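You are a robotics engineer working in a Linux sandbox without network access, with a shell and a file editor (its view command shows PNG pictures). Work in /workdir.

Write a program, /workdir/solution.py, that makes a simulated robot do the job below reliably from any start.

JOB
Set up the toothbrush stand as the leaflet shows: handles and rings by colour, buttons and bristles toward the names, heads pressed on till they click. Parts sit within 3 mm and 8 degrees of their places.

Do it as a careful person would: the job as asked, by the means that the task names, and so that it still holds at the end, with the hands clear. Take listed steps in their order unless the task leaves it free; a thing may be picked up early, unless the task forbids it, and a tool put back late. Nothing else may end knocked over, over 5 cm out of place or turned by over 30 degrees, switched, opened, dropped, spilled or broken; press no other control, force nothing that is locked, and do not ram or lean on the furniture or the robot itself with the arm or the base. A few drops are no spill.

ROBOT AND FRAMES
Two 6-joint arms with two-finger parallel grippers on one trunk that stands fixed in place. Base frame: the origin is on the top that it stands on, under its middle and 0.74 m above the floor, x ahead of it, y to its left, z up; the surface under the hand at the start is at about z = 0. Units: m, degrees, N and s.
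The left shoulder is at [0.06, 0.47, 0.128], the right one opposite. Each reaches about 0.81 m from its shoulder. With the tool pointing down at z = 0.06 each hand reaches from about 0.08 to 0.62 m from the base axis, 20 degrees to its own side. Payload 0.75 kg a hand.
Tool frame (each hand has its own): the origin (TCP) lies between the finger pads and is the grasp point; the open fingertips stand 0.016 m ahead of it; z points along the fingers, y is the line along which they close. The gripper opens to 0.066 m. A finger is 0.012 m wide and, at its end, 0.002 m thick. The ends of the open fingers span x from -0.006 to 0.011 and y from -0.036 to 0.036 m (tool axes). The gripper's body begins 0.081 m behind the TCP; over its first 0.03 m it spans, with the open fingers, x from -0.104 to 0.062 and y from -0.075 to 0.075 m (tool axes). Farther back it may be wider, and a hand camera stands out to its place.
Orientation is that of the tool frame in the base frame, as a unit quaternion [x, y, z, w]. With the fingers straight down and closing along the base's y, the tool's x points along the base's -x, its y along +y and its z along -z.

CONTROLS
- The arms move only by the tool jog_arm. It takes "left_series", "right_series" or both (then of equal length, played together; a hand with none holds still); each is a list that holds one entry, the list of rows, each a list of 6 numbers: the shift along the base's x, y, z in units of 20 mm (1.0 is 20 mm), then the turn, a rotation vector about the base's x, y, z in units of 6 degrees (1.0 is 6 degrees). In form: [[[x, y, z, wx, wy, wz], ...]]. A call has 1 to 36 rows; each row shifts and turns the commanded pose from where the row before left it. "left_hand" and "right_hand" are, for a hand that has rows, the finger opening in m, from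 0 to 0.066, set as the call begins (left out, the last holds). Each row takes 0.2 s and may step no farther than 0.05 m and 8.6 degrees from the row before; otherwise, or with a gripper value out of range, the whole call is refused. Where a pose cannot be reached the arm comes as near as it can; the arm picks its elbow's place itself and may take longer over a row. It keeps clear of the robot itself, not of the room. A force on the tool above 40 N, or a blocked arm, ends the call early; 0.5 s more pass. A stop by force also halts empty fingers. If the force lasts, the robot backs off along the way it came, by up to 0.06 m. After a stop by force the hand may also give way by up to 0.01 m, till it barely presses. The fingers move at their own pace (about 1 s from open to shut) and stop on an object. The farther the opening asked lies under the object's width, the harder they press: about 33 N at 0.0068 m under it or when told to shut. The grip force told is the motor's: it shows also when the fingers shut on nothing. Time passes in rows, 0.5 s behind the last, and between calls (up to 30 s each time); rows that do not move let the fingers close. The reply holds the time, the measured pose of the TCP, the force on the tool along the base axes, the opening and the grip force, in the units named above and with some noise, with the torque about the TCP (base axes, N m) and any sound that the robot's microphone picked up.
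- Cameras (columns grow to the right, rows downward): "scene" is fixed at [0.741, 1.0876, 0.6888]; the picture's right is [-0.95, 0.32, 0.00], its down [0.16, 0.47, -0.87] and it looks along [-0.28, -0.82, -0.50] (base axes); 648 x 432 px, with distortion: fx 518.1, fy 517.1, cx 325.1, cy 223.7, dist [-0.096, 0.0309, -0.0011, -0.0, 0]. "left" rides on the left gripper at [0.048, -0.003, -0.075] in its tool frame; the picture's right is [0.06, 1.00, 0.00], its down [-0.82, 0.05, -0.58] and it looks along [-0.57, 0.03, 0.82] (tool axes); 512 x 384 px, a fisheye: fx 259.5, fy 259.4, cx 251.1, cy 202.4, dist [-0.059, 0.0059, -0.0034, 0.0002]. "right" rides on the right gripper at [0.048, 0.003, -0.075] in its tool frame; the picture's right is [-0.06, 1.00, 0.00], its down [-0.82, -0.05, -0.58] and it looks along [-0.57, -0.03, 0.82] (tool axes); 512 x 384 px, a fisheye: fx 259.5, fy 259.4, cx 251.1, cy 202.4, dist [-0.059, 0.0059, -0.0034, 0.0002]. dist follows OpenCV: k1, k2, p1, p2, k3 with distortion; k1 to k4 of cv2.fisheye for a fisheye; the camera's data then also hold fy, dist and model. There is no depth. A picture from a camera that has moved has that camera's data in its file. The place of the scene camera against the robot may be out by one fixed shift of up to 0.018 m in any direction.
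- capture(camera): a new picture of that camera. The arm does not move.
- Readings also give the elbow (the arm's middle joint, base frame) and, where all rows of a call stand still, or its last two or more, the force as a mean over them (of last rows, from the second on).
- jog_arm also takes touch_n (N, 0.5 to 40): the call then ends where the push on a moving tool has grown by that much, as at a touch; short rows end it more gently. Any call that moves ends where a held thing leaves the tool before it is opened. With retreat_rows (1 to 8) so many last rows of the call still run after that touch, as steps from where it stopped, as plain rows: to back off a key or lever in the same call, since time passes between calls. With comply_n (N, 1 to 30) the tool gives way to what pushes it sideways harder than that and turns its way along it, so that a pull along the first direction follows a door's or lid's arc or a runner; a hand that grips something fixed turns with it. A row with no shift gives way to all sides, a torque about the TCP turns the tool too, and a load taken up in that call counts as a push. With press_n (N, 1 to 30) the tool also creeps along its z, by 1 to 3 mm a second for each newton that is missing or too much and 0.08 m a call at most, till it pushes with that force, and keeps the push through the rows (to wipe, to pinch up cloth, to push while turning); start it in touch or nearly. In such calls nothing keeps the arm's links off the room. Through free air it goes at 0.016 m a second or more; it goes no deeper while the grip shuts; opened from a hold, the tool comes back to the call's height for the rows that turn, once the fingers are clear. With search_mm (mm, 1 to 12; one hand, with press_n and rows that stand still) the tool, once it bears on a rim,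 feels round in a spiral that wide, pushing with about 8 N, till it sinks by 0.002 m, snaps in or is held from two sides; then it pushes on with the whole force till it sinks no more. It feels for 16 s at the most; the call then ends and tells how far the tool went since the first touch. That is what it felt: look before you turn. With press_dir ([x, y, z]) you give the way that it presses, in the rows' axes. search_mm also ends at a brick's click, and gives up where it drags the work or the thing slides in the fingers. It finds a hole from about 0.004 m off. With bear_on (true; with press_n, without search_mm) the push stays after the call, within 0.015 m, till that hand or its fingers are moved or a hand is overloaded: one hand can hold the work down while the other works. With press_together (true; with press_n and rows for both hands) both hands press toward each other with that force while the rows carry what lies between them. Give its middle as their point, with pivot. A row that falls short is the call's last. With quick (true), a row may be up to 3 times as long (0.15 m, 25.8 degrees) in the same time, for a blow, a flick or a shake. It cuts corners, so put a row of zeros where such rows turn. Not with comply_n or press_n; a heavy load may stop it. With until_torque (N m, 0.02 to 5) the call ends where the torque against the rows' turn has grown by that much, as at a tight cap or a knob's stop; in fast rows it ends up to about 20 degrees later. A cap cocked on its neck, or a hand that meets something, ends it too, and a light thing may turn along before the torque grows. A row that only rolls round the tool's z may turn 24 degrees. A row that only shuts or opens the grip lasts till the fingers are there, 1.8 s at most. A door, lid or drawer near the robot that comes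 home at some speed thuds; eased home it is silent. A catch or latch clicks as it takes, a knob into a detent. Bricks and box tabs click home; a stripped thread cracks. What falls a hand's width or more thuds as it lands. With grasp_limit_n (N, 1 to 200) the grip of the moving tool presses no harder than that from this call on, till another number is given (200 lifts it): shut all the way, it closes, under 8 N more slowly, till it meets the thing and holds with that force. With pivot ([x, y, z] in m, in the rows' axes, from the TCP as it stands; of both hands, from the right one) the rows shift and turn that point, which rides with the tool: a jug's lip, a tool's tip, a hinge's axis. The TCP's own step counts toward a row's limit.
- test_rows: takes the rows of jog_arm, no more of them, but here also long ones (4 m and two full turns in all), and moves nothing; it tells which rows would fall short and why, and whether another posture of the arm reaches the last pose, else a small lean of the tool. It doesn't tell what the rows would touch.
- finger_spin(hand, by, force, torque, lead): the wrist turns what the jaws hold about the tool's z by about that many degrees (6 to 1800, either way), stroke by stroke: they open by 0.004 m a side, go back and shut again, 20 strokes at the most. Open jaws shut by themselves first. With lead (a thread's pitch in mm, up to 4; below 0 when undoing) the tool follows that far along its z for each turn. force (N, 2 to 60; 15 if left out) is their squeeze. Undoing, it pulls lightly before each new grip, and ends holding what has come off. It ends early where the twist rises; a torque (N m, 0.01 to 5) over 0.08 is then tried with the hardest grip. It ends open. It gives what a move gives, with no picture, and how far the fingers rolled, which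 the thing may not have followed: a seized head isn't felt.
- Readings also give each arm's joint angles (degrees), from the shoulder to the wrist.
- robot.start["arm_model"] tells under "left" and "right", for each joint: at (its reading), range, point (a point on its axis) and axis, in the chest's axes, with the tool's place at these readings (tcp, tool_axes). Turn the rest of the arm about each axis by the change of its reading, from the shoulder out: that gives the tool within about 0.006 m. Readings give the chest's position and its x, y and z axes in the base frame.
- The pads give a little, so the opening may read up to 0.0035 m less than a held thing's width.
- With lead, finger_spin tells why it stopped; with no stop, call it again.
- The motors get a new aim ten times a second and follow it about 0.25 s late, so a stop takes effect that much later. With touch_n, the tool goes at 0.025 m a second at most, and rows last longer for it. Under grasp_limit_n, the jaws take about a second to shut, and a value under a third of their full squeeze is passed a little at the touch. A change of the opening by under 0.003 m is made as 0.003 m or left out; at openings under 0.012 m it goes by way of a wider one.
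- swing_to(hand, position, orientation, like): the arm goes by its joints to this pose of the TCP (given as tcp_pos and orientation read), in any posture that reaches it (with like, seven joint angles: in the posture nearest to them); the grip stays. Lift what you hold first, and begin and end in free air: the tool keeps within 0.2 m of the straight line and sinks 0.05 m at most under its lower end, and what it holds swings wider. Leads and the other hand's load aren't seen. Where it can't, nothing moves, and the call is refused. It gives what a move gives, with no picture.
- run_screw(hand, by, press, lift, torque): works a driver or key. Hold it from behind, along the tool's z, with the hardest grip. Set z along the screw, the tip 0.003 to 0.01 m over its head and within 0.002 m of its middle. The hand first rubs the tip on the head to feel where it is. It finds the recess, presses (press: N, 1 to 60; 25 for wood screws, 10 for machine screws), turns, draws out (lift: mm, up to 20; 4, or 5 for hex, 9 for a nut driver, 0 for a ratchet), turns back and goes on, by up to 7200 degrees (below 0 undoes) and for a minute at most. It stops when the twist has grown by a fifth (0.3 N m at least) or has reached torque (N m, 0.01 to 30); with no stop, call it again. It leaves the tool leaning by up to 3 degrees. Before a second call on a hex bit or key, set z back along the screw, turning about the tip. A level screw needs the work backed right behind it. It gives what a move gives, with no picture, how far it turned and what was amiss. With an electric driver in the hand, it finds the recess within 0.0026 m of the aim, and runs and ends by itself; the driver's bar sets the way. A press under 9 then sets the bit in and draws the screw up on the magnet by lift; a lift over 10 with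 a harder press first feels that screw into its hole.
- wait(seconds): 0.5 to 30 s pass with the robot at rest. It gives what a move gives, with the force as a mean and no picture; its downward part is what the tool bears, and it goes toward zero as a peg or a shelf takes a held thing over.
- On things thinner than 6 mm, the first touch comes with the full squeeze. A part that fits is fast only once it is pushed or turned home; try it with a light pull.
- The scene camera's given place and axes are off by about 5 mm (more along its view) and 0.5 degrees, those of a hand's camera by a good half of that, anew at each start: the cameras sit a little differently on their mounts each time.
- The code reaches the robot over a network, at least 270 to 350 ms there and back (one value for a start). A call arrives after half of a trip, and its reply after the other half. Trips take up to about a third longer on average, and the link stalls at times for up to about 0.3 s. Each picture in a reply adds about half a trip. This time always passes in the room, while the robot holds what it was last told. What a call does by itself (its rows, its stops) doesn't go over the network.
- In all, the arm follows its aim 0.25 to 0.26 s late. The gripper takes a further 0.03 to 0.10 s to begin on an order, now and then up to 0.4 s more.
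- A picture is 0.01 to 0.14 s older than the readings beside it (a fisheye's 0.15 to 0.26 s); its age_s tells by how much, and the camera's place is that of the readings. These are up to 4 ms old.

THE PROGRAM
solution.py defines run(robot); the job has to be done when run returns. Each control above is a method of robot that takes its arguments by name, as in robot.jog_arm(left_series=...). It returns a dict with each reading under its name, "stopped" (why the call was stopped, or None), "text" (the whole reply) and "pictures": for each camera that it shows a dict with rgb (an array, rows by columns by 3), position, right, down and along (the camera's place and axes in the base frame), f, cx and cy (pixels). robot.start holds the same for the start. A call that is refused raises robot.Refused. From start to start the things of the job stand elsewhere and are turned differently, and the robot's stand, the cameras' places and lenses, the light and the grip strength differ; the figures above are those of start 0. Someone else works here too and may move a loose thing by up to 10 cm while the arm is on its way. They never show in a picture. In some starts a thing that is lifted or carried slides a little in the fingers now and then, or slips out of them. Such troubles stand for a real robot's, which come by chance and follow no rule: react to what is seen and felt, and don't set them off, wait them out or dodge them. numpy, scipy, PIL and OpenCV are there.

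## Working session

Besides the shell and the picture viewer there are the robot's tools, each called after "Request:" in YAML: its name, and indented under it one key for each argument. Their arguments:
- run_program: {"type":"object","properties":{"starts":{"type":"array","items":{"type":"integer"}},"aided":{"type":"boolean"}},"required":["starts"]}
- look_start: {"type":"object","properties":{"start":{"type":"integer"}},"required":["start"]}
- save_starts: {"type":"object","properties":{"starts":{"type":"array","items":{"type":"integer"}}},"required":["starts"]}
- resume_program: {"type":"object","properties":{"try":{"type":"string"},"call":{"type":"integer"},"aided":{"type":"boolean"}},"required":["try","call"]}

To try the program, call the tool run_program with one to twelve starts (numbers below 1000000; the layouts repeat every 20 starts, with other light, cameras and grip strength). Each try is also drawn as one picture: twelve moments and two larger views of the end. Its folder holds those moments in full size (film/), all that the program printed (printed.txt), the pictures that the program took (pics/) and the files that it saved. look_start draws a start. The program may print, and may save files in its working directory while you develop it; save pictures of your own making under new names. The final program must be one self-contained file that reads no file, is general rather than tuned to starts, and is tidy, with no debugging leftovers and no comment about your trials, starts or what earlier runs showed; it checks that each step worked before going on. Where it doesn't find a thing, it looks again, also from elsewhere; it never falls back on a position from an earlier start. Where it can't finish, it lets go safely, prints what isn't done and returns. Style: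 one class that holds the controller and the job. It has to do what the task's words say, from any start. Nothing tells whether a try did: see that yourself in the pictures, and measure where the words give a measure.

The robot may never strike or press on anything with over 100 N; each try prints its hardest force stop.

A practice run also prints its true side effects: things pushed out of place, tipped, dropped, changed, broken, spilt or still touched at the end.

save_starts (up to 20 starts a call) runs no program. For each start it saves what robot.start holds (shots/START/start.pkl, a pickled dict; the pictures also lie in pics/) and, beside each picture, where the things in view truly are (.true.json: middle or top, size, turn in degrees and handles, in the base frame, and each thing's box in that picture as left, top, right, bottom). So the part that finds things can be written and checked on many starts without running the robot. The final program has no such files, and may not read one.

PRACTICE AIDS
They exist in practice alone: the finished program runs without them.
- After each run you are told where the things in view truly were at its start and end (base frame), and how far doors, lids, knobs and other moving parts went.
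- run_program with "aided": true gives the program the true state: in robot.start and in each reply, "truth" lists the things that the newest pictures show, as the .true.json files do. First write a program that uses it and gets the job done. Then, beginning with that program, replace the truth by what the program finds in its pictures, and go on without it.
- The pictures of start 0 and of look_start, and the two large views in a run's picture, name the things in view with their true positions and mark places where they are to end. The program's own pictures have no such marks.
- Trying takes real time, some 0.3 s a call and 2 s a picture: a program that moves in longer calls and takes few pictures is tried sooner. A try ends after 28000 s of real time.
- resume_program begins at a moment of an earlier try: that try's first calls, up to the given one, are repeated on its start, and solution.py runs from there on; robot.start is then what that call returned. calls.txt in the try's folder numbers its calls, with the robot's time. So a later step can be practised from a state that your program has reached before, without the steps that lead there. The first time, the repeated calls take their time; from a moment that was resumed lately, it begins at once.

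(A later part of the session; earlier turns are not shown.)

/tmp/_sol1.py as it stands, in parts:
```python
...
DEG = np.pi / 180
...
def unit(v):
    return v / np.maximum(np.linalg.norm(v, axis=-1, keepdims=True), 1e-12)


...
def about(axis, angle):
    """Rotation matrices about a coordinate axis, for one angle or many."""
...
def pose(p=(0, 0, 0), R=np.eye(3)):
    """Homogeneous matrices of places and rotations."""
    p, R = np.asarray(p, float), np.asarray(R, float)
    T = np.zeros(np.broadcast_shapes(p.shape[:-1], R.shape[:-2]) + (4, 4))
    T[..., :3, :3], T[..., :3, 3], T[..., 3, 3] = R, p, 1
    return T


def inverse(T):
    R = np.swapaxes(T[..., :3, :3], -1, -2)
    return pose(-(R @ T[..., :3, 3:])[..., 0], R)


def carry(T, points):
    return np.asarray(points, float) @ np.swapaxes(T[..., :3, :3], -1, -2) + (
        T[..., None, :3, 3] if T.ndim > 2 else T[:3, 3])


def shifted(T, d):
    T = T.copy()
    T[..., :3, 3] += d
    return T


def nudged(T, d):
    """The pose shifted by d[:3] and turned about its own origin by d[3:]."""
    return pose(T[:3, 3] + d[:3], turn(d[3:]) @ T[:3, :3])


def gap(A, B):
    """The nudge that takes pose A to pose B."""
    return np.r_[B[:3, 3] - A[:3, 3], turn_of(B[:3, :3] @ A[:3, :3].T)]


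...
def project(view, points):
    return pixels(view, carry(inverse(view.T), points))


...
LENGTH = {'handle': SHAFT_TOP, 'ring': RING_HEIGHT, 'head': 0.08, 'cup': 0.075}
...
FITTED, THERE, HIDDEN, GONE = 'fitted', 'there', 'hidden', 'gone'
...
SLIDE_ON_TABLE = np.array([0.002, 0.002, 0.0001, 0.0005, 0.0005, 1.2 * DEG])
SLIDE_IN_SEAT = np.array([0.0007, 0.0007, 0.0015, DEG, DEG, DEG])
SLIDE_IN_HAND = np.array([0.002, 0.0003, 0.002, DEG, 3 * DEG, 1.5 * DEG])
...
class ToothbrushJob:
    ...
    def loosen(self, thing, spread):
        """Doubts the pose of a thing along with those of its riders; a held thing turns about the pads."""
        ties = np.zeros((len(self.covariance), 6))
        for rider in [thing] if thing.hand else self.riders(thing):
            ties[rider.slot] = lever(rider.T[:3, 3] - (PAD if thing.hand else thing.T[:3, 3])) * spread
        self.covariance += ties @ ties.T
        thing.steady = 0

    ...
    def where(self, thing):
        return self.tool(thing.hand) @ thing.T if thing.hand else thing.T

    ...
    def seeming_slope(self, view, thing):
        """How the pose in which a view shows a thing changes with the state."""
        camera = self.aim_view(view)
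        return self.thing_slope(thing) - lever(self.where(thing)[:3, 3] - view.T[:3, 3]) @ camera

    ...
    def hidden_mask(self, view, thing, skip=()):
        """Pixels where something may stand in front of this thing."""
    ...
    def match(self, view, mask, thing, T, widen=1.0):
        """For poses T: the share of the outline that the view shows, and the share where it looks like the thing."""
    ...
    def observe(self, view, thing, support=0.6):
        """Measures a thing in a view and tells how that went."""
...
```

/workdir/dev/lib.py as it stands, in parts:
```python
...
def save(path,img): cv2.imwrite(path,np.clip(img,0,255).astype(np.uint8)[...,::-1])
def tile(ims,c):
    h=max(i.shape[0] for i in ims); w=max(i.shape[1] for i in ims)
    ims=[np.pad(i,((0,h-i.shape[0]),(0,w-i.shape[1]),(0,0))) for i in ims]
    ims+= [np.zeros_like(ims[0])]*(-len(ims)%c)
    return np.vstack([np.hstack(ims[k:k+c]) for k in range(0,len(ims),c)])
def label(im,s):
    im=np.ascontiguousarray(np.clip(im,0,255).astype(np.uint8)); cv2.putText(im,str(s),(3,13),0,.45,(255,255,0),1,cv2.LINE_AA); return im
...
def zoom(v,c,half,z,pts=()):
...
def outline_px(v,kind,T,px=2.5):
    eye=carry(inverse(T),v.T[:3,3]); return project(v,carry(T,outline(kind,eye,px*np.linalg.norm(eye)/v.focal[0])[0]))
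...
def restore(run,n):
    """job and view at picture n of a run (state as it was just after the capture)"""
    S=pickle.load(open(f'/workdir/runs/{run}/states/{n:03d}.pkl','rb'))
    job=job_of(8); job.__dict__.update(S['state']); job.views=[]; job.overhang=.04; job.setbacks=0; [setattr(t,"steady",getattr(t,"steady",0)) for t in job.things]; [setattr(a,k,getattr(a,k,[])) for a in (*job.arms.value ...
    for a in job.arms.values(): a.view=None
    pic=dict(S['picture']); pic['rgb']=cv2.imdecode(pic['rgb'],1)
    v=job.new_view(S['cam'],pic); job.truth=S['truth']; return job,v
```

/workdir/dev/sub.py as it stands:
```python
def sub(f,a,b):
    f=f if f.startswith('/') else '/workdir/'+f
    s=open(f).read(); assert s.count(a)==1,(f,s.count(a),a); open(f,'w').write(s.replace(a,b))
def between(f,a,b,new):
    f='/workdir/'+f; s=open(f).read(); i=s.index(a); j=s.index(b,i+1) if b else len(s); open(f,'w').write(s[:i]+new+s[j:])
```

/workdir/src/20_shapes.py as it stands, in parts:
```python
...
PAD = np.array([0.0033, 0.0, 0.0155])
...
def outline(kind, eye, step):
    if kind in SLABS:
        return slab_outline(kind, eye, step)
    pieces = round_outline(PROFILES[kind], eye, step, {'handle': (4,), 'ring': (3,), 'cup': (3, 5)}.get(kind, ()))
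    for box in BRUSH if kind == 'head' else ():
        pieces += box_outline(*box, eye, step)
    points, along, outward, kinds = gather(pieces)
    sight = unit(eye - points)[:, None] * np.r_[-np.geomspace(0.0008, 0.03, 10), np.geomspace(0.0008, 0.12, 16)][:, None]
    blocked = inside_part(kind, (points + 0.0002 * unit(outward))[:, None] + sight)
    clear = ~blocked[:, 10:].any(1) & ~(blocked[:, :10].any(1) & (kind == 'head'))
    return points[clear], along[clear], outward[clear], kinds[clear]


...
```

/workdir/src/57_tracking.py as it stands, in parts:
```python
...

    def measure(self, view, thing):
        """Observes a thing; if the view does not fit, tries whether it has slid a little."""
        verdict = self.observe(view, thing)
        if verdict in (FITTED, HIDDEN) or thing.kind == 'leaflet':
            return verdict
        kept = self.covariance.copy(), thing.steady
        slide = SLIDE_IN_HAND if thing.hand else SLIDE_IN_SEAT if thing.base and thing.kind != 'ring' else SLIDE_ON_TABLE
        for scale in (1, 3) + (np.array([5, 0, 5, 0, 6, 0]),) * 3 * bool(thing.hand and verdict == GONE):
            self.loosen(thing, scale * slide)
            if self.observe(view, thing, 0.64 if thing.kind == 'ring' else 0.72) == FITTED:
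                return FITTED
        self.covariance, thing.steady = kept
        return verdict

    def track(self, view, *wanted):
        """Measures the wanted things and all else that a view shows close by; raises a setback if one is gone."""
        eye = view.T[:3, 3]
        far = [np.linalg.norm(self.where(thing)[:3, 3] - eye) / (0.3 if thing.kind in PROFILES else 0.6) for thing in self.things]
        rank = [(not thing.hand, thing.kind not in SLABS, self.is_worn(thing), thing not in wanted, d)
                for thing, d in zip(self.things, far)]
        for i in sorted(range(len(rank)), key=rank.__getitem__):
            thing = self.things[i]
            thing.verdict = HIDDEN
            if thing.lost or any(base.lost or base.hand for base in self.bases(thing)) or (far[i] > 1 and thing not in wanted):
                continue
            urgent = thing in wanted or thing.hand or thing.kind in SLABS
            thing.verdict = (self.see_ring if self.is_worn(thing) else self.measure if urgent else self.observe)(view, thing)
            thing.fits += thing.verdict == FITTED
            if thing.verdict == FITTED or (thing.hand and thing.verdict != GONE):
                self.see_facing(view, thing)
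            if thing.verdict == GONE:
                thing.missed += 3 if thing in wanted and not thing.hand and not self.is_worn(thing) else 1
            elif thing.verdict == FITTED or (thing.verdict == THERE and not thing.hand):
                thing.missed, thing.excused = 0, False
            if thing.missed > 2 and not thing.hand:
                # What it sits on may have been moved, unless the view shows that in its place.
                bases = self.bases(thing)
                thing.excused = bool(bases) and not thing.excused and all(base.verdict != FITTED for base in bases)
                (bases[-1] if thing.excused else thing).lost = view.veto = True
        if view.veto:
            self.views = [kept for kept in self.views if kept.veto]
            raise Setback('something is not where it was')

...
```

```bash
cd /workdir && sed -n '510,532p;562,600p' runs/022_start88/trace.txt | cut -c1-220; grep -n "feel_in cup" -A22 runs/020_start60/trace.txt | cut -c1-200
```

```text
   #185 r stan:F(0.32,1.00,1.00,102,0)e[-1,-1,0]y-1 boar:F bloc:F head0:F head3:F(0.83,0.26)e[-1,-1,-1]y0 head2:F head1:F head3:+2~2.0 head2:-3~2.0 head1:+1~2.0
   in_place head3 True [ 0.1 -1.2  0.6 -0. ] 3 e[-1,-1,-1]y0
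661 [1510s] put_aside head3
661 [1510s] bring cup
661 [1510s] study cup
   in_place cup False [322.1 -10.    0.4   0. ] 0 e[-2,-2,0]
   plan cup right final pitch 15 w 0.051 worth 1.50
661 [1511s] pick cup 
   #186 r leaf:T cup:F(1.00,1.00,0.93,165,0)e[-2,-2,0]
   #187 r cup:F(1.00,1.00,0.93,187,4)e[-2,-2,0]
   #188 r cup:F(0.91,1.00,0.85,185,7)e[-2,-2,0]
   shut 0.051 20.1
   #189 r cup*:F(0.74,1.00,0.94,151,6)e[-2,-2,1]
   plan cup* right final pitch 14 w None worth 1.09
677 [1533s] fit_in cup*  
   #190 r stan:F(0.33,1.00,0.99,101,2)e[-2,-1,0]y-1 boar:F cup*:F(0.69,0.95,0.85,136,5)e[-2,0,2]t12/11 yhand:T
   #191 r stan:H(0.00,0.00)e[-2,-1,0]y-1 leaf:T boar:F cup*:F(0.69,0.98,0.84,134,0)e[-2,0,2]
682 [1553s] feel_in cup* 
   #192 r stan:H(0.00,0.00)e[-2,-1,0]y-1 leaf:T boar:F cup*:F(0.69,0.97,0.83,133,0)e[-1,0,2]
      688 touch F0 aside [2.8 1.6] above 18.8 lean 0.6 yaw 0.0 miss [2.8 1.6 3.8] [1.1, 2.6, 7.3] 0.051
      689 touch F0 aside [2.7 0.9] above 24.3 lean 0.3 yaw 0.0 miss [-0.  -0.7 -0.7] [1.2, 3.3, -2.3] 0.051
   #193 r stan:H(0.00,0.00)e[-2,-1,0]y-1 leaf:T boar:F cup*:T(0.78,0.99,0.65,105,-1)e[0,2,1]t0/4
      692 touch F0 aside [2.6 1.7] above 18.5 lean 0.8 yaw 0.0 miss [2.7 1.8 3.5] [0.3, -3.2, 5.0] 0.0507
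733 [1656s] pick cup 
   #203 r cup:F(1.00,0.94,0.89,159,1)e[-3,-3,0]
   #204 r boar:T cup:F(1.00,0.95,0.89,175,1)e[-3,-3,0]
   #205 r cup:F(0.91,0.97,0.88,190,4)e[-3,-3,0]
   shut 0.0513 20.5
   #206 r boar:T cup*:F(0.72,0.98,0.81,126,4)e[-3,-2,1]
   plan cup* right final pitch 15 w None worth 1.26
745 [1671s] fit_in cup*  
   #207 r stan:F(0.30,0.98,1.00,99,1)e[-2,-1,0]y-1 leaf:T boar:T cup*:F(0.69,0.98,0.90,140,1)e[-3,-1,2]t12/12
   #208 r stan:F(0.23,1.00,0.91,71,2)e[-2,-1,0]y-1 leaf:T boar:F cup*:F(0.69,0.97,0.84,131,1)e[-2,0,2]
751 [1685s] feel_in cup* 
   #209 r stan:H(0.00,0.00)e[-2,-1,0]y-1 leaf:T boar:F cup*:F(0.69,0.97,0.90,141,0)e[-2,0,1]t2/2
      756 touch F0 aside [-0.1 -0.3] above 15.3 lean 0.8 yaw -0.0 miss [-0.1 -0.3  0.3] [-0.4, -3.5, 0.8] 0.0513
      757 touch F0 aside [-0.4  0.6] above 10.1 lean 1.2 yaw -0.0 miss [-0.3  0.9  1.8] [-0.5, -2.8, 0.9] 0.0513
      758 touch F0 aside [-0.1 -0. ] above 4.2 lean 1.9 yaw -0.0 miss [-0.   0.3  1.1] [-1.2, -3.2, 0.7] 0.0513
      759 touch F0 aside [0.3 0.1] above 1.9 lean 2.1 yaw -0.0 miss [0.5 0.4 3.9] [-1.1, -5.5, 8.0] 0.0513
      760 touch F0 aside [0.1 0.3] above 1.9 lean 2.1 yaw -0.0 miss [0.2 0.7 3.9] [-1.0, -7.5, 5.0] 0.0513
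760 [1703s] press_home cup*  
      761 touch F0 aside [0.3 0.6] above 1.0 lean 0.2 yaw -0.0 miss [0.4 0.9 3. ] [0.5, 4.9, 2.4] 0.0513
761 [1706s] let_go cup*   stan
      762 touch F0 aside [0.  0.3] above 1.0 lean 0.1 yaw -0.0 miss [-0.2 -0.1  0. ] [0.1, -1.8, -2.6] 0.0513
   #210 r leaf:T boar:F cup:F yhand:F head3:T
765 [1712s] study cup
   #211 r stan:F(0.24,1.00,0.96,66,0)e[-2,-1,1]y-1 leaf:T boar:F cup:F(0.62,0.99,0.85,138,1)e[-1,0,1] yhand:F head3:F
   in_place cup True [0.2 0.5 0.3 0. ] 0 e[-1,0,1]
767 [1715s] put_aside cup
767 [1715s] study thand
   #212 l bloc:F thand:F(0.46,1.00,0.93,79,8)e[1,-1,0]y-1 bhand:F phand:F yhand:F tring:F head0:F thand:+0~1.7 bhand:+0~2.1 phand:+2~3.6 yhand:+3~5.4
   in_place thand True [ 0.7 -1.   0.1  1.1] 3 e[1,-1,0]y-1
772 [1733s] study bhand
   #213 l bloc:F thand:F bhand:F(0.31,1.00,0.94,61,6)e[-1,-1,0]y-0 phand:F yhand:F tring:F head0:F bhand:+0~1.7 thand:+1~2.0 phand:+0~2.5
   in_place bhand True [ 0.  -0.5  0.1  2.3] 3 e[-1,-1,0]y-0
774 [1736s] study phand
   #214 r stan:F(0.21,0.98,0.95,61,5)e[-2,-1,1]y-1 bloc:T thand:F bhand:F phand:F(0.39,1.00,0.93,74,8)e[-1,-1,0]y-0 yhand:F tring:F pring:F yring:F head0:F phand:+2~1.6 yhand:-1~2.3 bhand:+1~2.4 thand:-4~4.4
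   in_place phand True [ 0.7 -0.2  0.3  1.7] 3 e[-1,-1,0]y-0
780 [1755s] study yhand
   #215 r stan:F(0.27,0.96,0.88,61,3)e[-2,-1,1]y-1 bloc:T cup:F thand:F bhand:F phand:F yhand:F(0.34,1.00,0.88,59,9)e[-2,0,1]y-0 tring:F bring:F pring:F head0:F head1:F yhand:+0~1.6 phand:+1~2.2 bhand:-1~3.8 thand:-2~5.6
   in_place yhand True [0.6 0.3 0.3 1.7] 3 e[-2,0,1]y-0
END 784 215 1777s
647:856 [1591s] feel_in cup* 
648-   #250 l stan:H(0.00,0.00)e[7,-3,1]y-0 cup*:F(0.74,1.00,0.85,140,0)e[9,-4,2] head0:F
649-      862 touch F0 aside [-0.5  0.6] above 11.8 lean 0.2 yaw 0.0 miss [-0.4  0.6 -3.2] [0.7, -2.0, 2.7] 0.0508
650-      863 touch F0 aside [-0.7  0.6] above 6.9 lean 0.4 yaw 0.0 miss [-0.2  0.1  2.2] [1.1, -0.9, 2.2] 0.0508
651-      864 touch F0 aside [-0.3 -0.8] above 1.9 lean 1.1 yaw 0.0 miss [ 0.2 -1.3  2. ] [7.2, -7.3, 5.8] 0.0508
652-      865 touch F0 aside [ 0.  -1.6] above 1.7 lean 1.6 yaw 0.0 miss [ 0.5 -2.2  3.7] [6.0, -5.4, 7.7] 0.0508
653-865 [1608s] press_home cup*  
654-      866 touch F0 aside [ 0.2 -1.7] above 1.6 lean 1.6 yaw 0.0 miss [ 0.6 -2.2  3.6] [4.8, -4.3, 3.1] 0.0508
655-      867 touch F4 aside [ 0.2 -1.7] above 1.7 lean 1.8 yaw 0.0 miss [ 0.7 -2.3  3.7] [8.5, -6.7, 5.7] 0.0508
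656-      868 touch F8 aside [ 0.1 -1.4] above 1.9 lean 1.8 yaw 0.0 miss [ 0.6 -2.   3.9] [-2.2, 0.2, 4.6] 0.0508
657-      869 touch F12 aside [ 0.1 -1.6] above 1.7 lean 1.9 yaw 0.0 miss [ 0.6 -2.2  3.7] [6.8, -6.4, 10.2] 0.0504
658-869 [1619s] let_go cup*   stan
659-      870 touch F0 aside [ 0.3 -2.2] above 1.6 lean 2.4 yaw 0.0 miss [ 0.3 -0.2 -0.1] [6.2, -5.0, 2.6] 0.0504
660-   #251 l bloc:T cup:F yhand:F yring:F head0:F head1:T
661-873 [1626s] study cup
662-   #252 r boar:F cup:F(0.58,1.00,0.93,139,2)e[8,-4,1] yhand:F
663-   in_place cup True [ 0.3  1.1  0.3 -0. ] 0 e[8,-4,1]
664-877 [1635s] put_aside cup
665-877 [1635s] study thand
666-   #253 r bloc:T thand:F(0.32,1.00,0.97,62,1)e[5,-3,0]y-1 bhand:F phand:F pring:F head0:F head1:F thand:-0~1.6 bhand:+1~2.8 phand:+6~5.4
667-   in_place thand True [ 0.6 -0.5  0.3 -0.8] 3 e[5,-3,0]y-1
668-880 [1642s] study bhand
669-   #254 r stan:F(0.35,1.00,0.99,88,3)e[7,-4,1]y-1 boar:T cup:F thand:F bhand:F(0.29,0.89,0.91,49,8)e[7,-4,0]y-1 phand:F pring:F head1:F head2:T bhand:+0~1.7 thand:+0~1.8 phand:-0~3.2
```

```bash
cd /workdir && cat dev/lib.py dev/build.sh; ls runs/*/states -d; for r in 020_start60 020_start68 022_start69 022_start88 019_start22 019_start28; do echo $r $(ls runs/$r/states | wc -l) $(grep -c '\*:' runs/$r/trace.txt); done; df -h /workdir | tail -1
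```

```text
import os,sys,pickle,json,glob,time
import numpy as np
_src=''.join(open(f).read() for f in sorted(glob.glob('/workdir/src/*.py')))+open('/workdir/dev/aid.py').read().replace("open('trace.txt', 'w')","sys.stdout")
_f='/tmp/_sol%d.py'%(hash(_src)%1000*0+os.getpid()%4); open(_f,'w').write(_src)
exec(compile(_src,_f,'exec'))
def start_of(i): return pickle.load(open(f'/workdir/shots/{i}/start.pkl','rb'))
def truth_of(i,cams=('scene','left','right')):
    out=[]
    for c in cams:
        for t in json.load(open(f'/workdir/shots/{i}/pics/000_{c}.true.json'))['things']:
            if not any(t['name']==o['name'] and t['centre']==o['centre'] for o in out): out.append(t)
    return out
def job_of(i):
    class R: start=start_of(i); Refused=Exception
    return ToothbrushJob(R)
def save(path,img): cv2.imwrite(path,np.clip(img,0,255).astype(np.uint8)[...,::-1])
def tile(ims,c):
    h=max(i.shape[0] for i in ims); w=max(i.shape[1] for i in ims)
    ims=[np.pad(i,((0,h-i.shape[0]),(0,w-i.shape[1]),(0,0))) for i in ims]
    ims+= [np.zeros_like(ims[0])]*(-len(ims)%c)
    return np.vstack([np.hstack(ims[k:k+c]) for k in range(0,len(ims),c)])
def label(im,s):
    im=np.ascontiguousarray(np.clip(im,0,255).astype(np.uint8)); cv2.putText(im,str(s),(3,13),0,.45,(255,255,0),1,cv2.LINE_AA); return im
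def shot_view(s):
    v=Record(name=s['cam'],image=s['image'].astype(np.float32),T=s['T'],focal=s['focal'],centre=s['centre'],dist=s['dist'],fisheye=s['fisheye'])
    v.blocked=np.zeros(v.image.shape[:2],np.uint8); v.depth=v.blocked+9.; return v
def zoom(v,c,half,z,pts=()):
    x0,y0=int(c[0]-half[0]),int(c[1]-half[1])
    M=np.array([[z,0,-x0*z+(z-1)/2],[0,z,-y0*z+(z-1)/2]],float)
    im=cv2.warpAffine(np.clip(v.image,0,255).astype(np.uint8),M,(int(2*half[0]*z),int(2*half[1]*z)),flags=cv2.INTER_CUBIC)
    for uv,col in pts:
        for p in np.reshape(uv,(-1,2)):
            q=M@np.r_[p,1]
            if np.abs(q).max()<5000: cv2.circle(im,(int(q[0]*8),int(q[1]*8)),8,col,-1,cv2.LINE_AA,3)
    return im
def outline_px(v,kind,T,px=2.5):
    eye=carry(inverse(T),v.T[:3,3]); return project(v,carry(T,outline(kind,eye,px*np.linalg.norm(eye)/v.focal[0])[0]))
def rect(v,T,half,z0,z1,res,grid=.005,facing=None):
    eye=carry(inverse(T),v.T[:3,3]); b=np.arctan2(eye[1],eye[0]) if facing is None else facing; side=np.array([-np.sin(b),np.cos(b),0])
    u=np.arange(-half,half,res); z=np.arange(z1,z0,-res)
    im=sample(v.image,project(v,carry(T,u[None,:,None]*side+z[:,None,None]*UP))); im=np.ascontiguousarray(np.clip(im*255/np.percentile(im,99.5),0,255).astype(np.uint8))
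    for k in np.arange(np.ceil(z0/grid),z1/grid):
        r=int(round((z1-k*grid)/res)); im[min(r,len(im)-1),::4]=(255,0,0)
        if k%2==0: cv2.putText(im,'%d'%round(k*grid*1e3),(0,r),0,.4,(255,255,0))
    for k in np.arange(-2,3): 
        c=int(round((half+k*grid)/res))
        if 0<=c<im.shape[1]: im[::4,c]=(255,0,0)
    return im
def shots(run): return pickle.load(open(f'/workdir/runs/{run}/log.pkl','rb'))['shots']
def fake_job(s):
    """a job whose arm stands as in this shot, with exact camera"""
    job=job_of(8); h=s['cam']; a=job.arms[h]; a.q=backward(h,s['tool']); a.opening=s['opening']; a.mount=inverse(s['tool'])@s['T']
    job.arms[HANDS[h=='left']].q=PARKED; job.covariance*=1e-3; T=s['T']
    v=job.new_view(h,dict(rgb=s['image'],position=T[:3,3],right=T[:3,0],down=T[:3,1],along=T[:3,2],f=s['focal'][0],fy=s['focal'][1],cx=s['centre'][0],cy=s['centre'][1],dist=s['dist'],model='fisheye'))
    return job,v
def kind_name(n): return n.split()[-1]
RECS=sorted(glob.glob('/workdir/runs/01[46]_start*/rec.pkl'))
def merged(lists):
    out=[]
    for L in lists:
        for t in L:
            if kind_of(t) and not any(t['name']==o['name'] and np.linalg.norm(np.subtract(t['centre'],o['centre']))<.01 for o in out): out.append(t)
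    return out
def layout_truth(i):
    L=[truth_of(k) for k in (i%20,i%20+40)]
    for f in RECS:
        if int(f.split('start')[1].split('/')[0])%20==i%20: d=pickle.load(open(f,'rb')); L+=[x['truth'] for x in d['rec']]
    return merged(L)
def rec_job(f):
    d=pickle.load(open(f,'rb'))
    class R: start=d['start']; Refused=Exception
    return ToothbrushJob(R),d['rec']
def replay(job,x):
    for h,(q,o) in x['stances'].items(): job.arms[h].q,job.arms[h].opening=q,o
    return job.new_view(x['cam'],x['picture'])
LT=pickle.load(open('/workdir/dev/layouts.pkl','rb'))
def true_things(i):
    j=job_of(8); j.things=[]; from_truth(j,LT[i%20]); return j.things
def err(t,T,i):
    c=carry(T,[0,0,LENGTH.get(t.kind,0)/2]); L=[o for o in true_things(i) if o.name==t.name]
    if not L: return 'tilt %.0f at %s (no truth)'%(tilt_of(T)/DEG,c.round(3))
    o=min(L,key=lambda o:np.linalg.norm((o.T[:3,3]-c)[:2])); y=wrap(yaw_of(T)-yaw_of(o.T))
    if t.kind in('block','board'): y=wrap(2*y)/2
    return '%.0fmm'%(np.linalg.norm((o.T[:3,3]-c)[:2])*1e3)+(' y%.0f'%(y/DEG) if t.kind not in PROFILES else ' t%.0f'%(tilt_of(T)/DEG)*int(tilt_of(T)>0))
def draw_things(job,v,z=1):
    pts=[]
    for t in job.things:
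        if t.lost: continue
        if t.kind=='leaflet': pts.append((project(v,carry(t.T,np.vstack([stroke(a,b,.01)[0] for a,b in zip(LEAFLET,np.roll(LEAFLET,1,0))]))),(255,0,0)))
        else: pts.append((outline_px(v,t.kind,job.where(t),4),(255,0,0) if t.kind in SLABS else (0,255,0)))
    h,w=v.image.shape[:2]; return zoom(v,(w/2,h/2),(w/2,h/2),z,pts)
def restore(run,n):
    """job and view at picture n of a run (state as it was just after the capture)"""
    S=pickle.load(open(f'/workdir/runs/{run}/states/{n:03d}.pkl','rb'))
    job=job_of(8); job.__dict__.update(S['state']); job.views=[]; job.overhang=.04; job.setbacks=0; [setattr(t,"steady",getattr(t,"steady",0)) for t in job.things]; [setattr(a,k,getattr(a,k,[])) for a in (*job.arms.values(),job.scene) for k in ("trail","barred","blues")]; [setattr(t,"excused",getattr(t,"excused",False)) for t in job.things]
    for a in job.arms.values(): a.view=None
    pic=dict(S['picture']); pic['rgb']=cv2.imdecode(pic['rgb'],1)
    v=job.new_view(S['cam'],pic); job.truth=S['truth']; return job,v
#!/bin/bash
# usage: dev/build.sh [extra files]  -> solution.py
cd /workdir && cat src/*.py "$@" > solution.py && python3 -c "import ast;ast.parse(open('solution.py').read())" && wc -l solution.py
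runs/017_start28/states
runs/017_start30/states
runs/018_start20/states
runs/018_start22/states
runs/018_start28/states
runs/018_start30/states
runs/019_start22/states
runs/019_start28/states
runs/020_start60/states
runs/020_start68/states
runs/022_start69/states
runs/022_start88/states
020_start60 256 99
020_start68 196 66
022_start69 188 44
022_start88 215 90
019_start22 118 27
019_start28 61 9
/dev/vda        252G  3.9G   78G   5% /
```

```bash
cd /workdir && cp -r src /tmp/src_022 && cat > /tmp/e1.py <<'EOF'
exec(open('/workdir/dev/sub.py').read())
sub('src/20_shapes.py', "np.geomspace(0.0008, 0.12, 16)]", "np.geomspace(0.0008, 0.12, 30)]")
between('src/57_tracking.py', "    def measure(self", "    def track(self", '''    def slides(self, view, part):
        """The likeliest new poses of a held part: turned about the line of the pads, and shifted along their faces."""
        slope = np.stack(np.gradient(cv2.GaussianBlur(view.image, (0, 0), 0.8), axis=(1, 0)), -1)
        across = np.linalg.norm(slope @ about(2, np.arange(8) * np.pi / 8)[:, :2, 0].T.astype(np.float32), axis=2)
        edges = ndimage.maximum_filter(np.clip((across - np.roll(across, 4, -1)) / 4, 0, 1), (3, 3, 1))
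        free, tool = 1 - self.hidden_mask(view, part), self.tool(part.hand)
        shifts = np.array([[x, 0, z] for x in range(-8, 9) for z in range(-8, 9) if np.hypot(x, z) < 8.5]) / 1000
        found = []
        for angle in np.arange(-45, 46, 1.5 if part.kind != 'ring' else 3) * DEG:
            T = tool @ pose(PAD, about(1, angle)) @ pose(-PAD) @ part.T
            eye = carry(inverse(T), view.T[:3, 3])
            points, along = outline(part.kind, eye, 4 * np.linalg.norm(eye) / view.focal[0])[:2]
            du, dv = (project(view, carry(T, points + 1e-4 * along)) - project(view, carry(T, points))).T
            ways = np.round(np.arctan2(du, -dv) * 8 / np.pi).astype(int) % 8
            uv = project(view, carry(T, points) + (shifts @ tool[:3, :3].T)[:, None])
            u, v = np.moveaxis(np.round(uv).astype(int).clip(0, np.array(free.shape[::-1]) - 1), -1, 0)
            score = (edges[v, u, ways] * free[v, u]).sum(1) / (free[v, u].sum(1) + 0.2 * len(points) + 1)
            score -= 0.1 * np.abs(angle) + 4 * np.linalg.norm(shifts, axis=1)
            found.append((score.max(), shifted(T, tool[:3, :3] @ shifts[score.argmax()])))
        return [T for _, T in sorted(found, key=lambda one: -one[0])[:6]]

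    def find_in_hand(self, view, part):
        """Notes that a held part has slid between the pads, if it then fits the view much better."""
        def quality(fit):
            return fit.count / (len(fit.good) + 8) if fit else 0

        slope, tool = self.seeming_slope(view, part), self.tool(part.hand)
        unmoved = quality(self.fit(view, part, self.where(part), slope @ self.covariance @ slope.T))
        if unmoved > 0.75:
            return
        free = np.kron(np.eye(2), tool[:3, :3]) * SLIDE_IN_HAND
        fits = [(self.fit(view, part, T, free @ free.T / 2), T) for T in [self.where(part)] + self.slides(view, part)]
        fit, T = max(fits, key=lambda one: quality(one[0]))
        part.slid = (unmoved, quality(fit))  # DEV
        if quality(fit) > max(unmoved + 0.12, 0.58):
            part.T = inverse(tool) @ nudged(T, fit.nudge)
            self.loosen(part, SLIDE_IN_HAND)

    def measure(self, view, thing):
        """Observes a thing; if the view does not fit, tries whether it has slid a little."""
        if thing.hand:
            self.find_in_hand(view, thing)
        verdict = self.observe(view, thing)
        if verdict in (FITTED, HIDDEN) or thing.kind == 'leaflet' or thing.hand:
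            return verdict
        kept = self.covariance.copy(), thing.steady
        for scale in (1, 3):
            self.loosen(thing, scale * (SLIDE_IN_SEAT if thing.base and thing.kind != 'ring' else SLIDE_ON_TABLE))
            if self.observe(view, thing, 0.72) == FITTED:
                return FITTED
        self.covariance, thing.steady = kept
        return verdict

''')
EOF
python3 /tmp/e1.py && cat > dev/t_slide.py <<'EOF'
exec(open('/workdir/dev/lib.py').read())
import re
mode=sys.argv[1]; rng=np.random.default_rng(1)
for run in sys.argv[2:]:
    for line in open(f'/workdir/runs/{run}/trace.txt'):
        m=re.match(r'\s+#(\d+) .*?(\w+)\*:(\w)(\([^)]*\))(\S*)',line)
        if not m: continue
        n=int(m[1]); job,v=restore(run,n); part=next(t for t in job.things if t.hand)
        T0=part.T.copy(); part.slid=None
        if mode=='real':
            t=time.time(); job.find_in_hand(v,part); t=time.time()-t
            d=gap(T0,part.T); mid=carry(part.T,[0,0,LENGTH[part.kind]/2])-carry(T0,[0,0,LENGTH[part.kind]/2])
            if part.slid: print(run[-2:],n,m[2],m[3],m[4],m[5],'| q %.2f %.2f'%part.slid,'JUMP %s rot %s'%((mid*1e3).round(1),(d[3:]/DEG).round(1)) if np.abs(d).max()>0 else '','%.1fs'%t,flush=True)
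        elif m[3]=='F' and n%3==0:
            if job.observe(v,part)!=FITTED: continue
            T0=part.T.copy(); a=rng.uniform(-25,25); s=rng.uniform(-4,4,3)*[1,0,1]/1e3
            part.T=pose(PAD+s,about(1,a*DEG))@pose(-PAD)@T0
            ver=job.measure(v,part); d=gap(T0,part.T)
            tip=(part.T[:3,3]-T0[:3,3])*1e3
            print(run[-2:],n,m[2],'a %.0f'%a,ver,'q %.2f %.2f'%part.slid if part.slid else '','foot err %.1f tilt err %.1f'%(np.linalg.norm(tip),np.linalg.norm(np.cross(T0[:3,2],part.T[:3,2]))/DEG),flush=True)
EOF
export OMP_NUM_THREADS=1; (python3 dev/t_slide.py real 020_start60 020_start68 > /tmp/a1.txt 2>&1 &) ; python3 dev/t_slide.py real 022_start69 022_start88 > /tmp/a2.txt 2>&1; sleep 20; cat /tmp/a1.txt /tmp/a2.txt | cut -c1-170 | awk '/JUMP/ || /Error/ || /line/ {print} !/JUMP/{n++} END{print n, "without jump"}'
```

```text
60 110 pring G (0.76,1.00,0.69,57,-1) e[8,-4,2]t11/9 | q 0.28 0.64 JUMP [ 1.2 -0.   3.1] rot [ 0.1 -0.3 -0.4] 0.3s
60 111 pring G (0.67,1.00,0.70,57,-1) e[7,-4,2]t0/4 | q 0.27 0.64 JUMP [2.  0.  1.2] rot [ 0.2  0.3 -0.7] 0.3s
60 112 pring G (0.65,1.00,0.39,40,-1) e[7,-4,3]t0/4 | q 0.24 0.69 JUMP [2.4 0.  3.2] rot [ 1.  11.2 -3.2] 0.3s
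60 113 pring G (0.59,1.00,0.72,59,-1) e[7,-4,1]t8/4 | q 0.27 0.67 JUMP [ 0.8 -0.1  3.8] rot [ 0.1 -2.  -0.4] 0.3s
60 114 pring F (0.77,1.00,0.72,60,0) e[6,-4,-2]t9/5 | q 0.52 0.68 JUMP [ 1.6 -0.   2.3] rot [ 0.1  0.3 -0.4] 0.3s
60 174 head0 F (0.66,0.73,0.70,86,8) e[8,-3,2]y-1t6/5 | q 0.66 0.86 JUMP [1.  0.2 1.9] rot [ 0.1  1.4 -0.4] 0.7s
60 175 head0 F (0.74,0.69,0.70,86,5) e[8,-3,2]y-0 | q 0.66 0.80 JUMP [-0.7  0.1  3.6] rot [ 0.1  6.6 -0.3] 0.7s
60 176 head0 F (0.74,0.63,0.73,89,9) e[8,-4,2]y0 | q 0.68 0.83 JUMP [0.  0.1 3.1] rot [ 0.   4.  -0.2] 0.6s
60 177 head0 F (0.75,0.60,0.70,86,3) e[8,-3,2]y-0 | q 0.66 0.83 JUMP [ 0.9 -0.1  2.1] rot [-0.   1.9  0.2] 0.7s
60 219 head2 F (0.87,1.00,0.76,78,6) e[5,-3,0]y-1 | q 0.70 0.87 JUMP [-2.8 -0.1  5.5] rot [0.1 1.3 0.8] 0.6s
60 220 head2 F (0.78,1.00,0.76,78,6) e[5,-3,1]y-1t1/2 | q 0.70 0.88 JUMP [-2.7 -0.1  5.3] rot [0.  1.4 0.8] 0.6s
68 50 phand F (0.50,0.91,0.64,86,11) e[-1,1,0]y-0t1/2 | q 0.61 0.85 JUMP [0.1 0.1 0.1] rot [-0.4  0.   0.3] 0.6s
68 163 head1 F (0.61,1.00,0.63,71,2) e[-10,2,13]y150t46/61 | q 0.59 0.81 JUMP [-7.7 -0.   5.6] rot [-0.3 17.7  0.8] 0.7s
68 164 head1 T (0.53,0.93,0.67,64,-1) e[-2,-18,3]y153t1/14 | q 0.54 0.77 JUMP [-9.4 -0.1  9.9] rot [-0.3 19.8 -0.1] 0.7s
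68 165 head1 F (0.68,0.81,0.73,68,1) e[-4,-22,-1]y153t13/15 | q 0.42 0.73 JUMP [-9.7 -0.1  9.8] rot [-0.2 21.8  0. ] 0.7s
68 179 head2 F (0.72,1.00,0.65,62,6) e[-1,-1,0]y-2t31/32 | q 0.60 0.74 JUMP [-2.6  0.1  5.6] rot [-0.6  3.3  1.5] 0.6s
69 41 yhand T (0.80,0.98,0.69,114,-1) e[2,-1,2]y4t4/4 | q 0.58 0.76 JUMP [0.  0.5 2.4] rot [ 0.6 -0.4 -0.3] 0.7s
69 42 yhand T (0.78,1.00,0.57,94,-1) e[1,-2,2]y4 | q 0.72 0.84 JUMP [0.  0.5 2.4] rot [ 0.6 -0.3 -0.3] 0.6s
69 43 yhand T (0.75,0.99,0.68,113,-1) e[2,-1,1]y3 | q 0.56 0.80 JUMP [-0.2  0.5  2.8] rot [ 0.6 -0.2 -0.3] 0.6s
69 44 yhand T (0.81,1.00,0.54,81,-1) e[2,-1,2]y3t1/2 | q 0.49 0.79 JUMP [-0.4  0.5  2.9] rot [ 0.6 -0.2 -0.3] 0.6s
69 45 yhand T (0.55,0.96,0.56,70,-1) e[2,-2,2]y3t2/2 | q 0.57 0.76 JUMP [-1.2  0.6  2.7] rot [ 0.5 -1.4 -0.3] 0.6s
69 122 bring F (0.40,1.00,0.62,49,18) e[2,-1,-1]t2/2 | q 0.59 0.80 JUMP [-2.3  0.1  1.4] rot [ 0.2 -1.6 -0.5] 0.3s
69 124 bring F (0.57,0.99,0.67,54,8) e[4,-16,-6]t8/5 | q 0.48 0.86 JUMP [-3.3  1.3  2.8] rot [  0.4 -16.7  -1.6] 0.3s
88 172 head2 F (0.85,0.81) e[-1,-1,0]y-0 | q 0.68 0.82 JUMP [-0.2  0.5  1. ] rot [-0.2  1.2  0.4] 0.6s
88 193 cup T (0.78,0.99,0.65,105,-1) e[0,2,1]t0/4 | q 0.55 0.80 JUMP [ 1.4 -0.1 -1.4] rot [ 0.9  4.7 -0.6] 0.6s
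88 194 cup G (0.77,1.00,0.31,52,-1) e[1,2,0]t0/8 | q 0.38 0.83 JUMP [ 2.1  0.  -1.7] rot [ 0.4  8.  -0.3] 0.6s
88 195 cup G (0.77,1.00,0.36,68,-1) e[3,4,-1]t0/19 | q 0.16 0.79 JUMP [ 4.5  0.3 -3.6] rot [-0.3 18.6  0.3] 0.6s
88 196 cup G (0.79,1.00,0.61,100,-1) e[3,4,0]t1/20 | q 0.18 0.74 JUMP [ 4.4  0.2 -3.5] rot [-0.3 18.5  0.3] 0.6s
88 197 cup G (0.82,1.00,0.66,107,-1) e[3,-1,-2]t1/19 | q 0.05 0.80 JUMP [ 4.3  0.3 -3.5] rot [-0.4 18.6  0.4] 0.6s
88 198 cup G (0.78,1.00,0.49,85,-1) e[3,-2,-3]t1/19 | q 0.08 0.82 JUMP [ 5.4  0.1 -4.1] rot [-0.2 17.   0.2] 0.6s
73 without jump
```

```bash
cd /workdir && cat > /tmp/v3.py <<'EOF'
exec(open('/workdir/dev/lib.py').read())
ims=[]
for run,n in [('020_start60',219),('020_start60',175),('020_start68',179),('020_start60',110),('020_start60',113),('022_start69',122)]:
    job,v=restore(run,n); part=next(t for t in job.things if t.hand)
    A=job.where(part); job.find_in_hand(v,part); B=job.where(part)
    c=project(v,carry(A,[0,0,LENGTH[part.kind]*.55])); h=(50,64) if part.kind=='head' else (40,51)
    ims.append(label(zoom(v,c,h,4 if part.kind=='head' else 5,[(outline_px(v,part.kind,A,4),(255,0,0)),(outline_px(v,part.kind,B,4),(0,255,0))]),f'{run[-2:]} {n}'))
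save('/tmp/m.png',tile(ims,3))
EOF
OMP_NUM_THREADS=1 python3 /tmp/v3.py; grep -n "#219 \|#218 \|#217 \|#216 \|#175 \|#109 \|#110 " runs/020_start60/trace.txt | cut -c1-200
```

```text
278:   #109 l bloc:F thand:F bhand:F phand:F(0.73,0.99,0.91,118,2)e[7,-4,0]y-1 yhand:F pring*:F(0.58,1.00,0.64,50,3)e[7,-4,0]t13/13 yring:F
279:   #110 l bloc:F bhand:F phand:F(0.71,0.93,0.86,107,1)e[7,-4,0]y-1 pring*:G(0.76,1.00,0.69,57,-1)e[8,-4,2]t11/9
430:   #175 l yhand:H(0.00,0.00)e[8,-3,0]y1 head0*:F(0.74,0.69,0.70,86,5)e[8,-3,2]y-0
550:   #216 r stan:F(0.29,1.00,1.00,115,0)e[7,-3,1]y-0 head2*:F(0.79,0.97,0.91,95,1)e[8,-3,-1]y-1
553:   #217 r stan:F(0.49,0.90,1.00,134,1)e[7,-3,1]y-0 bloc:F thand:F bhand:F(0.45,0.71,0.88,68,4)e[7,-3,0]y-1 phand:F tring:F bring:F pring:F head0:F head1:F head2*:F(0.76,0.99,0.88,89,6)e[7,-3,-1]y-
554:   #218 r bhand:F(0.45,0.73,0.88,93,8)e[7,-3,0]y-1 phand:F bring:F pring:F head1:F head2*:F(0.77,0.85,0.78,79,0)e[7,-3,1]y-2t33/33 bhand:-2~2.8 phand:+2~1.9
555:   #219 r stan:F(0.31,0.92,1.00,99,1)e[7,-3,1]y-0 bloc:F bhand:F(0.32,0.81,0.93,62,5)e[7,-3,0]y-1 head0:F head1:F head2*:F(0.87,1.00,0.76,78,6)e[5,-3,0]y-1 head1:+0~2.0
```

View /tmp/m.png

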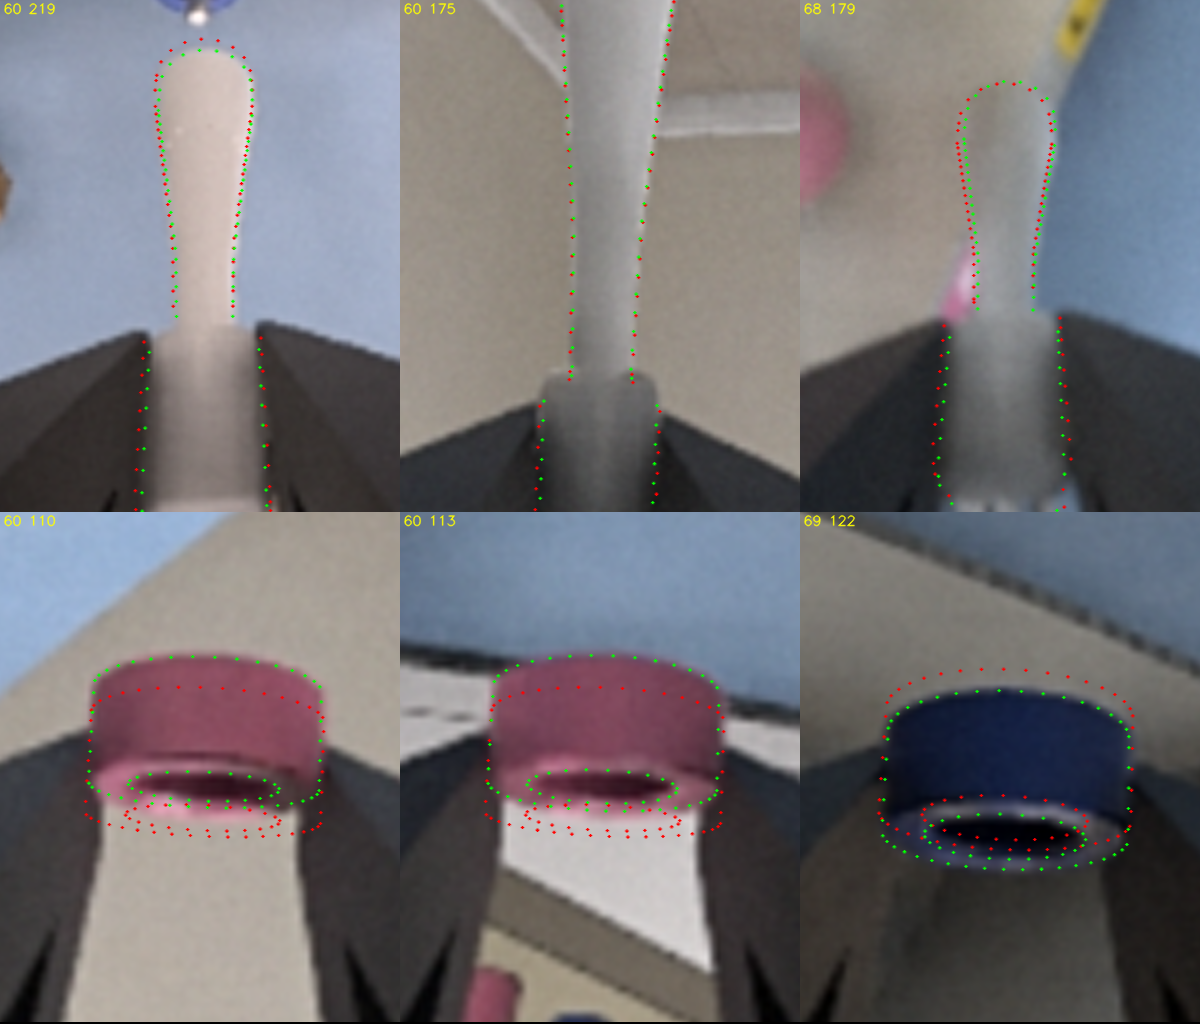

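```bash
cd /workdir && cat > /tmp/e1.py <<'EOF'
exec(open('/workdir/dev/sub.py').read())
between('src/57_tracking.py', "        shifts = np.array([[x, 0, z]", "        found = []", '''        shifts = np.arange(-0.008, 0.0081, 0.0004)[:, None] * unit(np.cross(tool[:3, 1], carry(tool, PAD) - view.T[:3, 3]))
''')
sub('src/57_tracking.py', "np.arange(-45, 46, 1.5 if part.kind != 'ring' else 3) * DEG", "np.arange(-45, 46, 1.5) * DEG")
sub('src/57_tracking.py', "carry(T, points) + (shifts @ tool[:3, :3].T)[:, None])", "carry(T, points) + shifts[:, None])")
sub('src/57_tracking.py', "shifted(T, tool[:3, :3] @ shifts[score.argmax()])", "shifted(T, shifts[score.argmax()])")
sub('src/57_tracking.py', "        return [T for _, T in sorted(found, key=lambda one: -one[0])[:6]]", "        return [T for _, T in sorted(found, key=lambda one: -one[0])[:12:2]]")
EOF
python3 /tmp/e1.py; export OMP_NUM_THREADS=1; (python3 dev/t_slide.py real 020_start60 020_start68 > /tmp/a1.txt 2>&1 &) ; python3 dev/t_slide.py real 022_start69 022_start88 > /tmp/a2.txt 2>&1; sleep 25; cat /tmp/a1.txt /tmp/a2.txt | cut -c1-170 | awk '/JUMP/ || /Error/ || /line/ {print} !/JUMP/{n++} END{print n, "without jump"}'
```

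```text
60 110 pring G (0.76,1.00,0.69,57,-1) e[8,-4,2]t11/9 | q 0.28 0.64 JUMP [ 1.4 -0.   2.7] rot [ 0.1 -0.  -0.5] 0.3s
60 111 pring G (0.67,1.00,0.70,57,-1) e[7,-4,2]t0/4 | q 0.27 0.66 JUMP [1.2 0.1 3. ] rot [ 0.2 -0.8 -0.5] 0.3s
60 112 pring G (0.65,1.00,0.39,40,-1) e[7,-4,3]t0/4 | q 0.24 0.65 JUMP [2.7 0.  2.6] rot [ 0.8 11.1 -2.9] 0.3s
60 113 pring G (0.59,1.00,0.72,59,-1) e[7,-4,1]t8/4 | q 0.27 0.65 JUMP [ 0.7 -0.1  4.1] rot [ 0.1 -1.5 -0.3] 0.3s
60 114 pring F (0.77,1.00,0.72,60,0) e[6,-4,-2]t9/5 | q 0.52 0.70 JUMP [ 1.4 -0.   2.6] rot [ 0.1  0.2 -0.4] 0.3s
60 174 head0 F (0.66,0.73,0.70,86,8) e[8,-3,2]y-1t6/5 | q 0.66 0.86 JUMP [-0.2  0.3  2.9] rot [ 0.1  5.8 -0.4] 0.5s
60 175 head0 F (0.74,0.69,0.70,86,5) e[8,-3,2]y-0 | q 0.66 0.80 JUMP [0.  0.1 3.1] rot [ 0.   4.1 -0.2] 0.6s
60 176 head0 F (0.74,0.63,0.73,89,9) e[8,-4,2]y0 | q 0.68 0.83 JUMP [0.  0.1 3.1] rot [ 0.   4.  -0.2] 0.6s
60 177 head0 F (0.75,0.60,0.70,86,3) e[8,-3,2]y-0 | q 0.66 0.83 JUMP [ 0.9 -0.1  2.1] rot [-0.   1.9  0.2] 0.6s
60 219 head2 F (0.87,1.00,0.76,78,6) e[5,-3,0]y-1 | q 0.70 0.84 JUMP [-1.   0.   1.8] rot [ 0.1 -1.3  0.5] 0.5s
60 220 head2 F (0.78,1.00,0.76,78,6) e[5,-3,1]y-1t1/2 | q 0.70 0.85 JUMP [-1.   0.1  1.8] rot [ 0.2 -1.   0.9] 0.5s
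68 50 phand F (0.50,0.91,0.64,86,11) e[-1,1,0]y-0t1/2 | q 0.61 0.85 JUMP [0.1 0.1 0.1] rot [-0.4  0.1  0.2] 0.5s
69 41 yhand T (0.80,0.98,0.69,114,-1) e[2,-1,2]y4t4/4 | q 0.58 0.75 JUMP [0.1 0.5 2.3] rot [ 0.6 -0.4 -0.3] 0.5s
69 43 yhand T (0.75,0.99,0.68,113,-1) e[2,-1,1]y3 | q 0.56 0.80 JUMP [-0.   0.5  2.5] rot [ 0.6 -0.2 -0.4] 0.5s
69 44 yhand T (0.81,1.00,0.54,81,-1) e[2,-1,2]y3t1/2 | q 0.49 0.78 JUMP [-0.3  0.5  2.9] rot [ 0.6 -0.3 -0.4] 0.5s
69 45 yhand T (0.55,0.96,0.56,70,-1) e[2,-2,2]y3t2/2 | q 0.57 0.75 JUMP [-0.9  0.6  2.7] rot [ 0.5 -1.1 -0.3] 0.5s
69 122 bring F (0.40,1.00,0.62,49,18) e[2,-1,-1]t2/2 | q 0.59 0.80 JUMP [-2.3  0.1  1.4] rot [ 0.2 -1.5 -0.5] 0.3s
69 124 bring F (0.57,0.99,0.67,54,8) e[4,-16,-6]t8/5 | q 0.48 0.86 JUMP [-3.   1.2  2.1] rot [  0.3 -16.5  -1.6] 0.3s
69 126 bring F (0.60,1.00,0.64,51,0) e[6,-15,-3]t2/12 | q 0.61 0.85 JUMP [ 1.5 -0.  -8.2] rot [ -0.2 -12.2   0.7] 0.4s
88 172 head2 F (0.85,0.81) e[-1,-1,0]y-0 | q 0.68 0.81 JUMP [-0.3  0.5  1.2] rot [-0.2  1.2  0.4] 0.5s
88 193 cup T (0.78,0.99,0.65,105,-1) e[0,2,1]t0/4 | q 0.55 0.80 JUMP [ 1.4 -0.1 -1.4] rot [ 0.9  4.7 -0.6] 0.4s
88 194 cup G (0.77,1.00,0.31,52,-1) e[1,2,0]t0/8 | q 0.38 0.82 JUMP [ 2.1  0.  -1.7] rot [ 0.4  8.  -0.3] 0.4s
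88 195 cup G (0.77,1.00,0.36,68,-1) e[3,4,-1]t0/19 | q 0.16 0.79 JUMP [ 4.5  0.3 -3.6] rot [-0.3 18.6  0.3] 0.4s
88 196 cup G (0.79,1.00,0.61,100,-1) e[3,4,0]t1/20 | q 0.18 0.74 JUMP [ 4.4  0.2 -3.5] rot [-0.3 18.5  0.3] 0.4s
88 197 cup G (0.82,1.00,0.66,107,-1) e[3,-1,-2]t1/19 | q 0.05 0.80 JUMP [ 4.3  0.3 -3.5] rot [-0.4 18.6  0.4] 0.4s
88 198 cup G (0.78,1.00,0.49,85,-1) e[3,-2,-3]t1/19 | q 0.08 0.81 JUMP [ 4.8  0.1 -4. ] rot [-0.3 18.8  0.4] 0.4s
77 without jump
```

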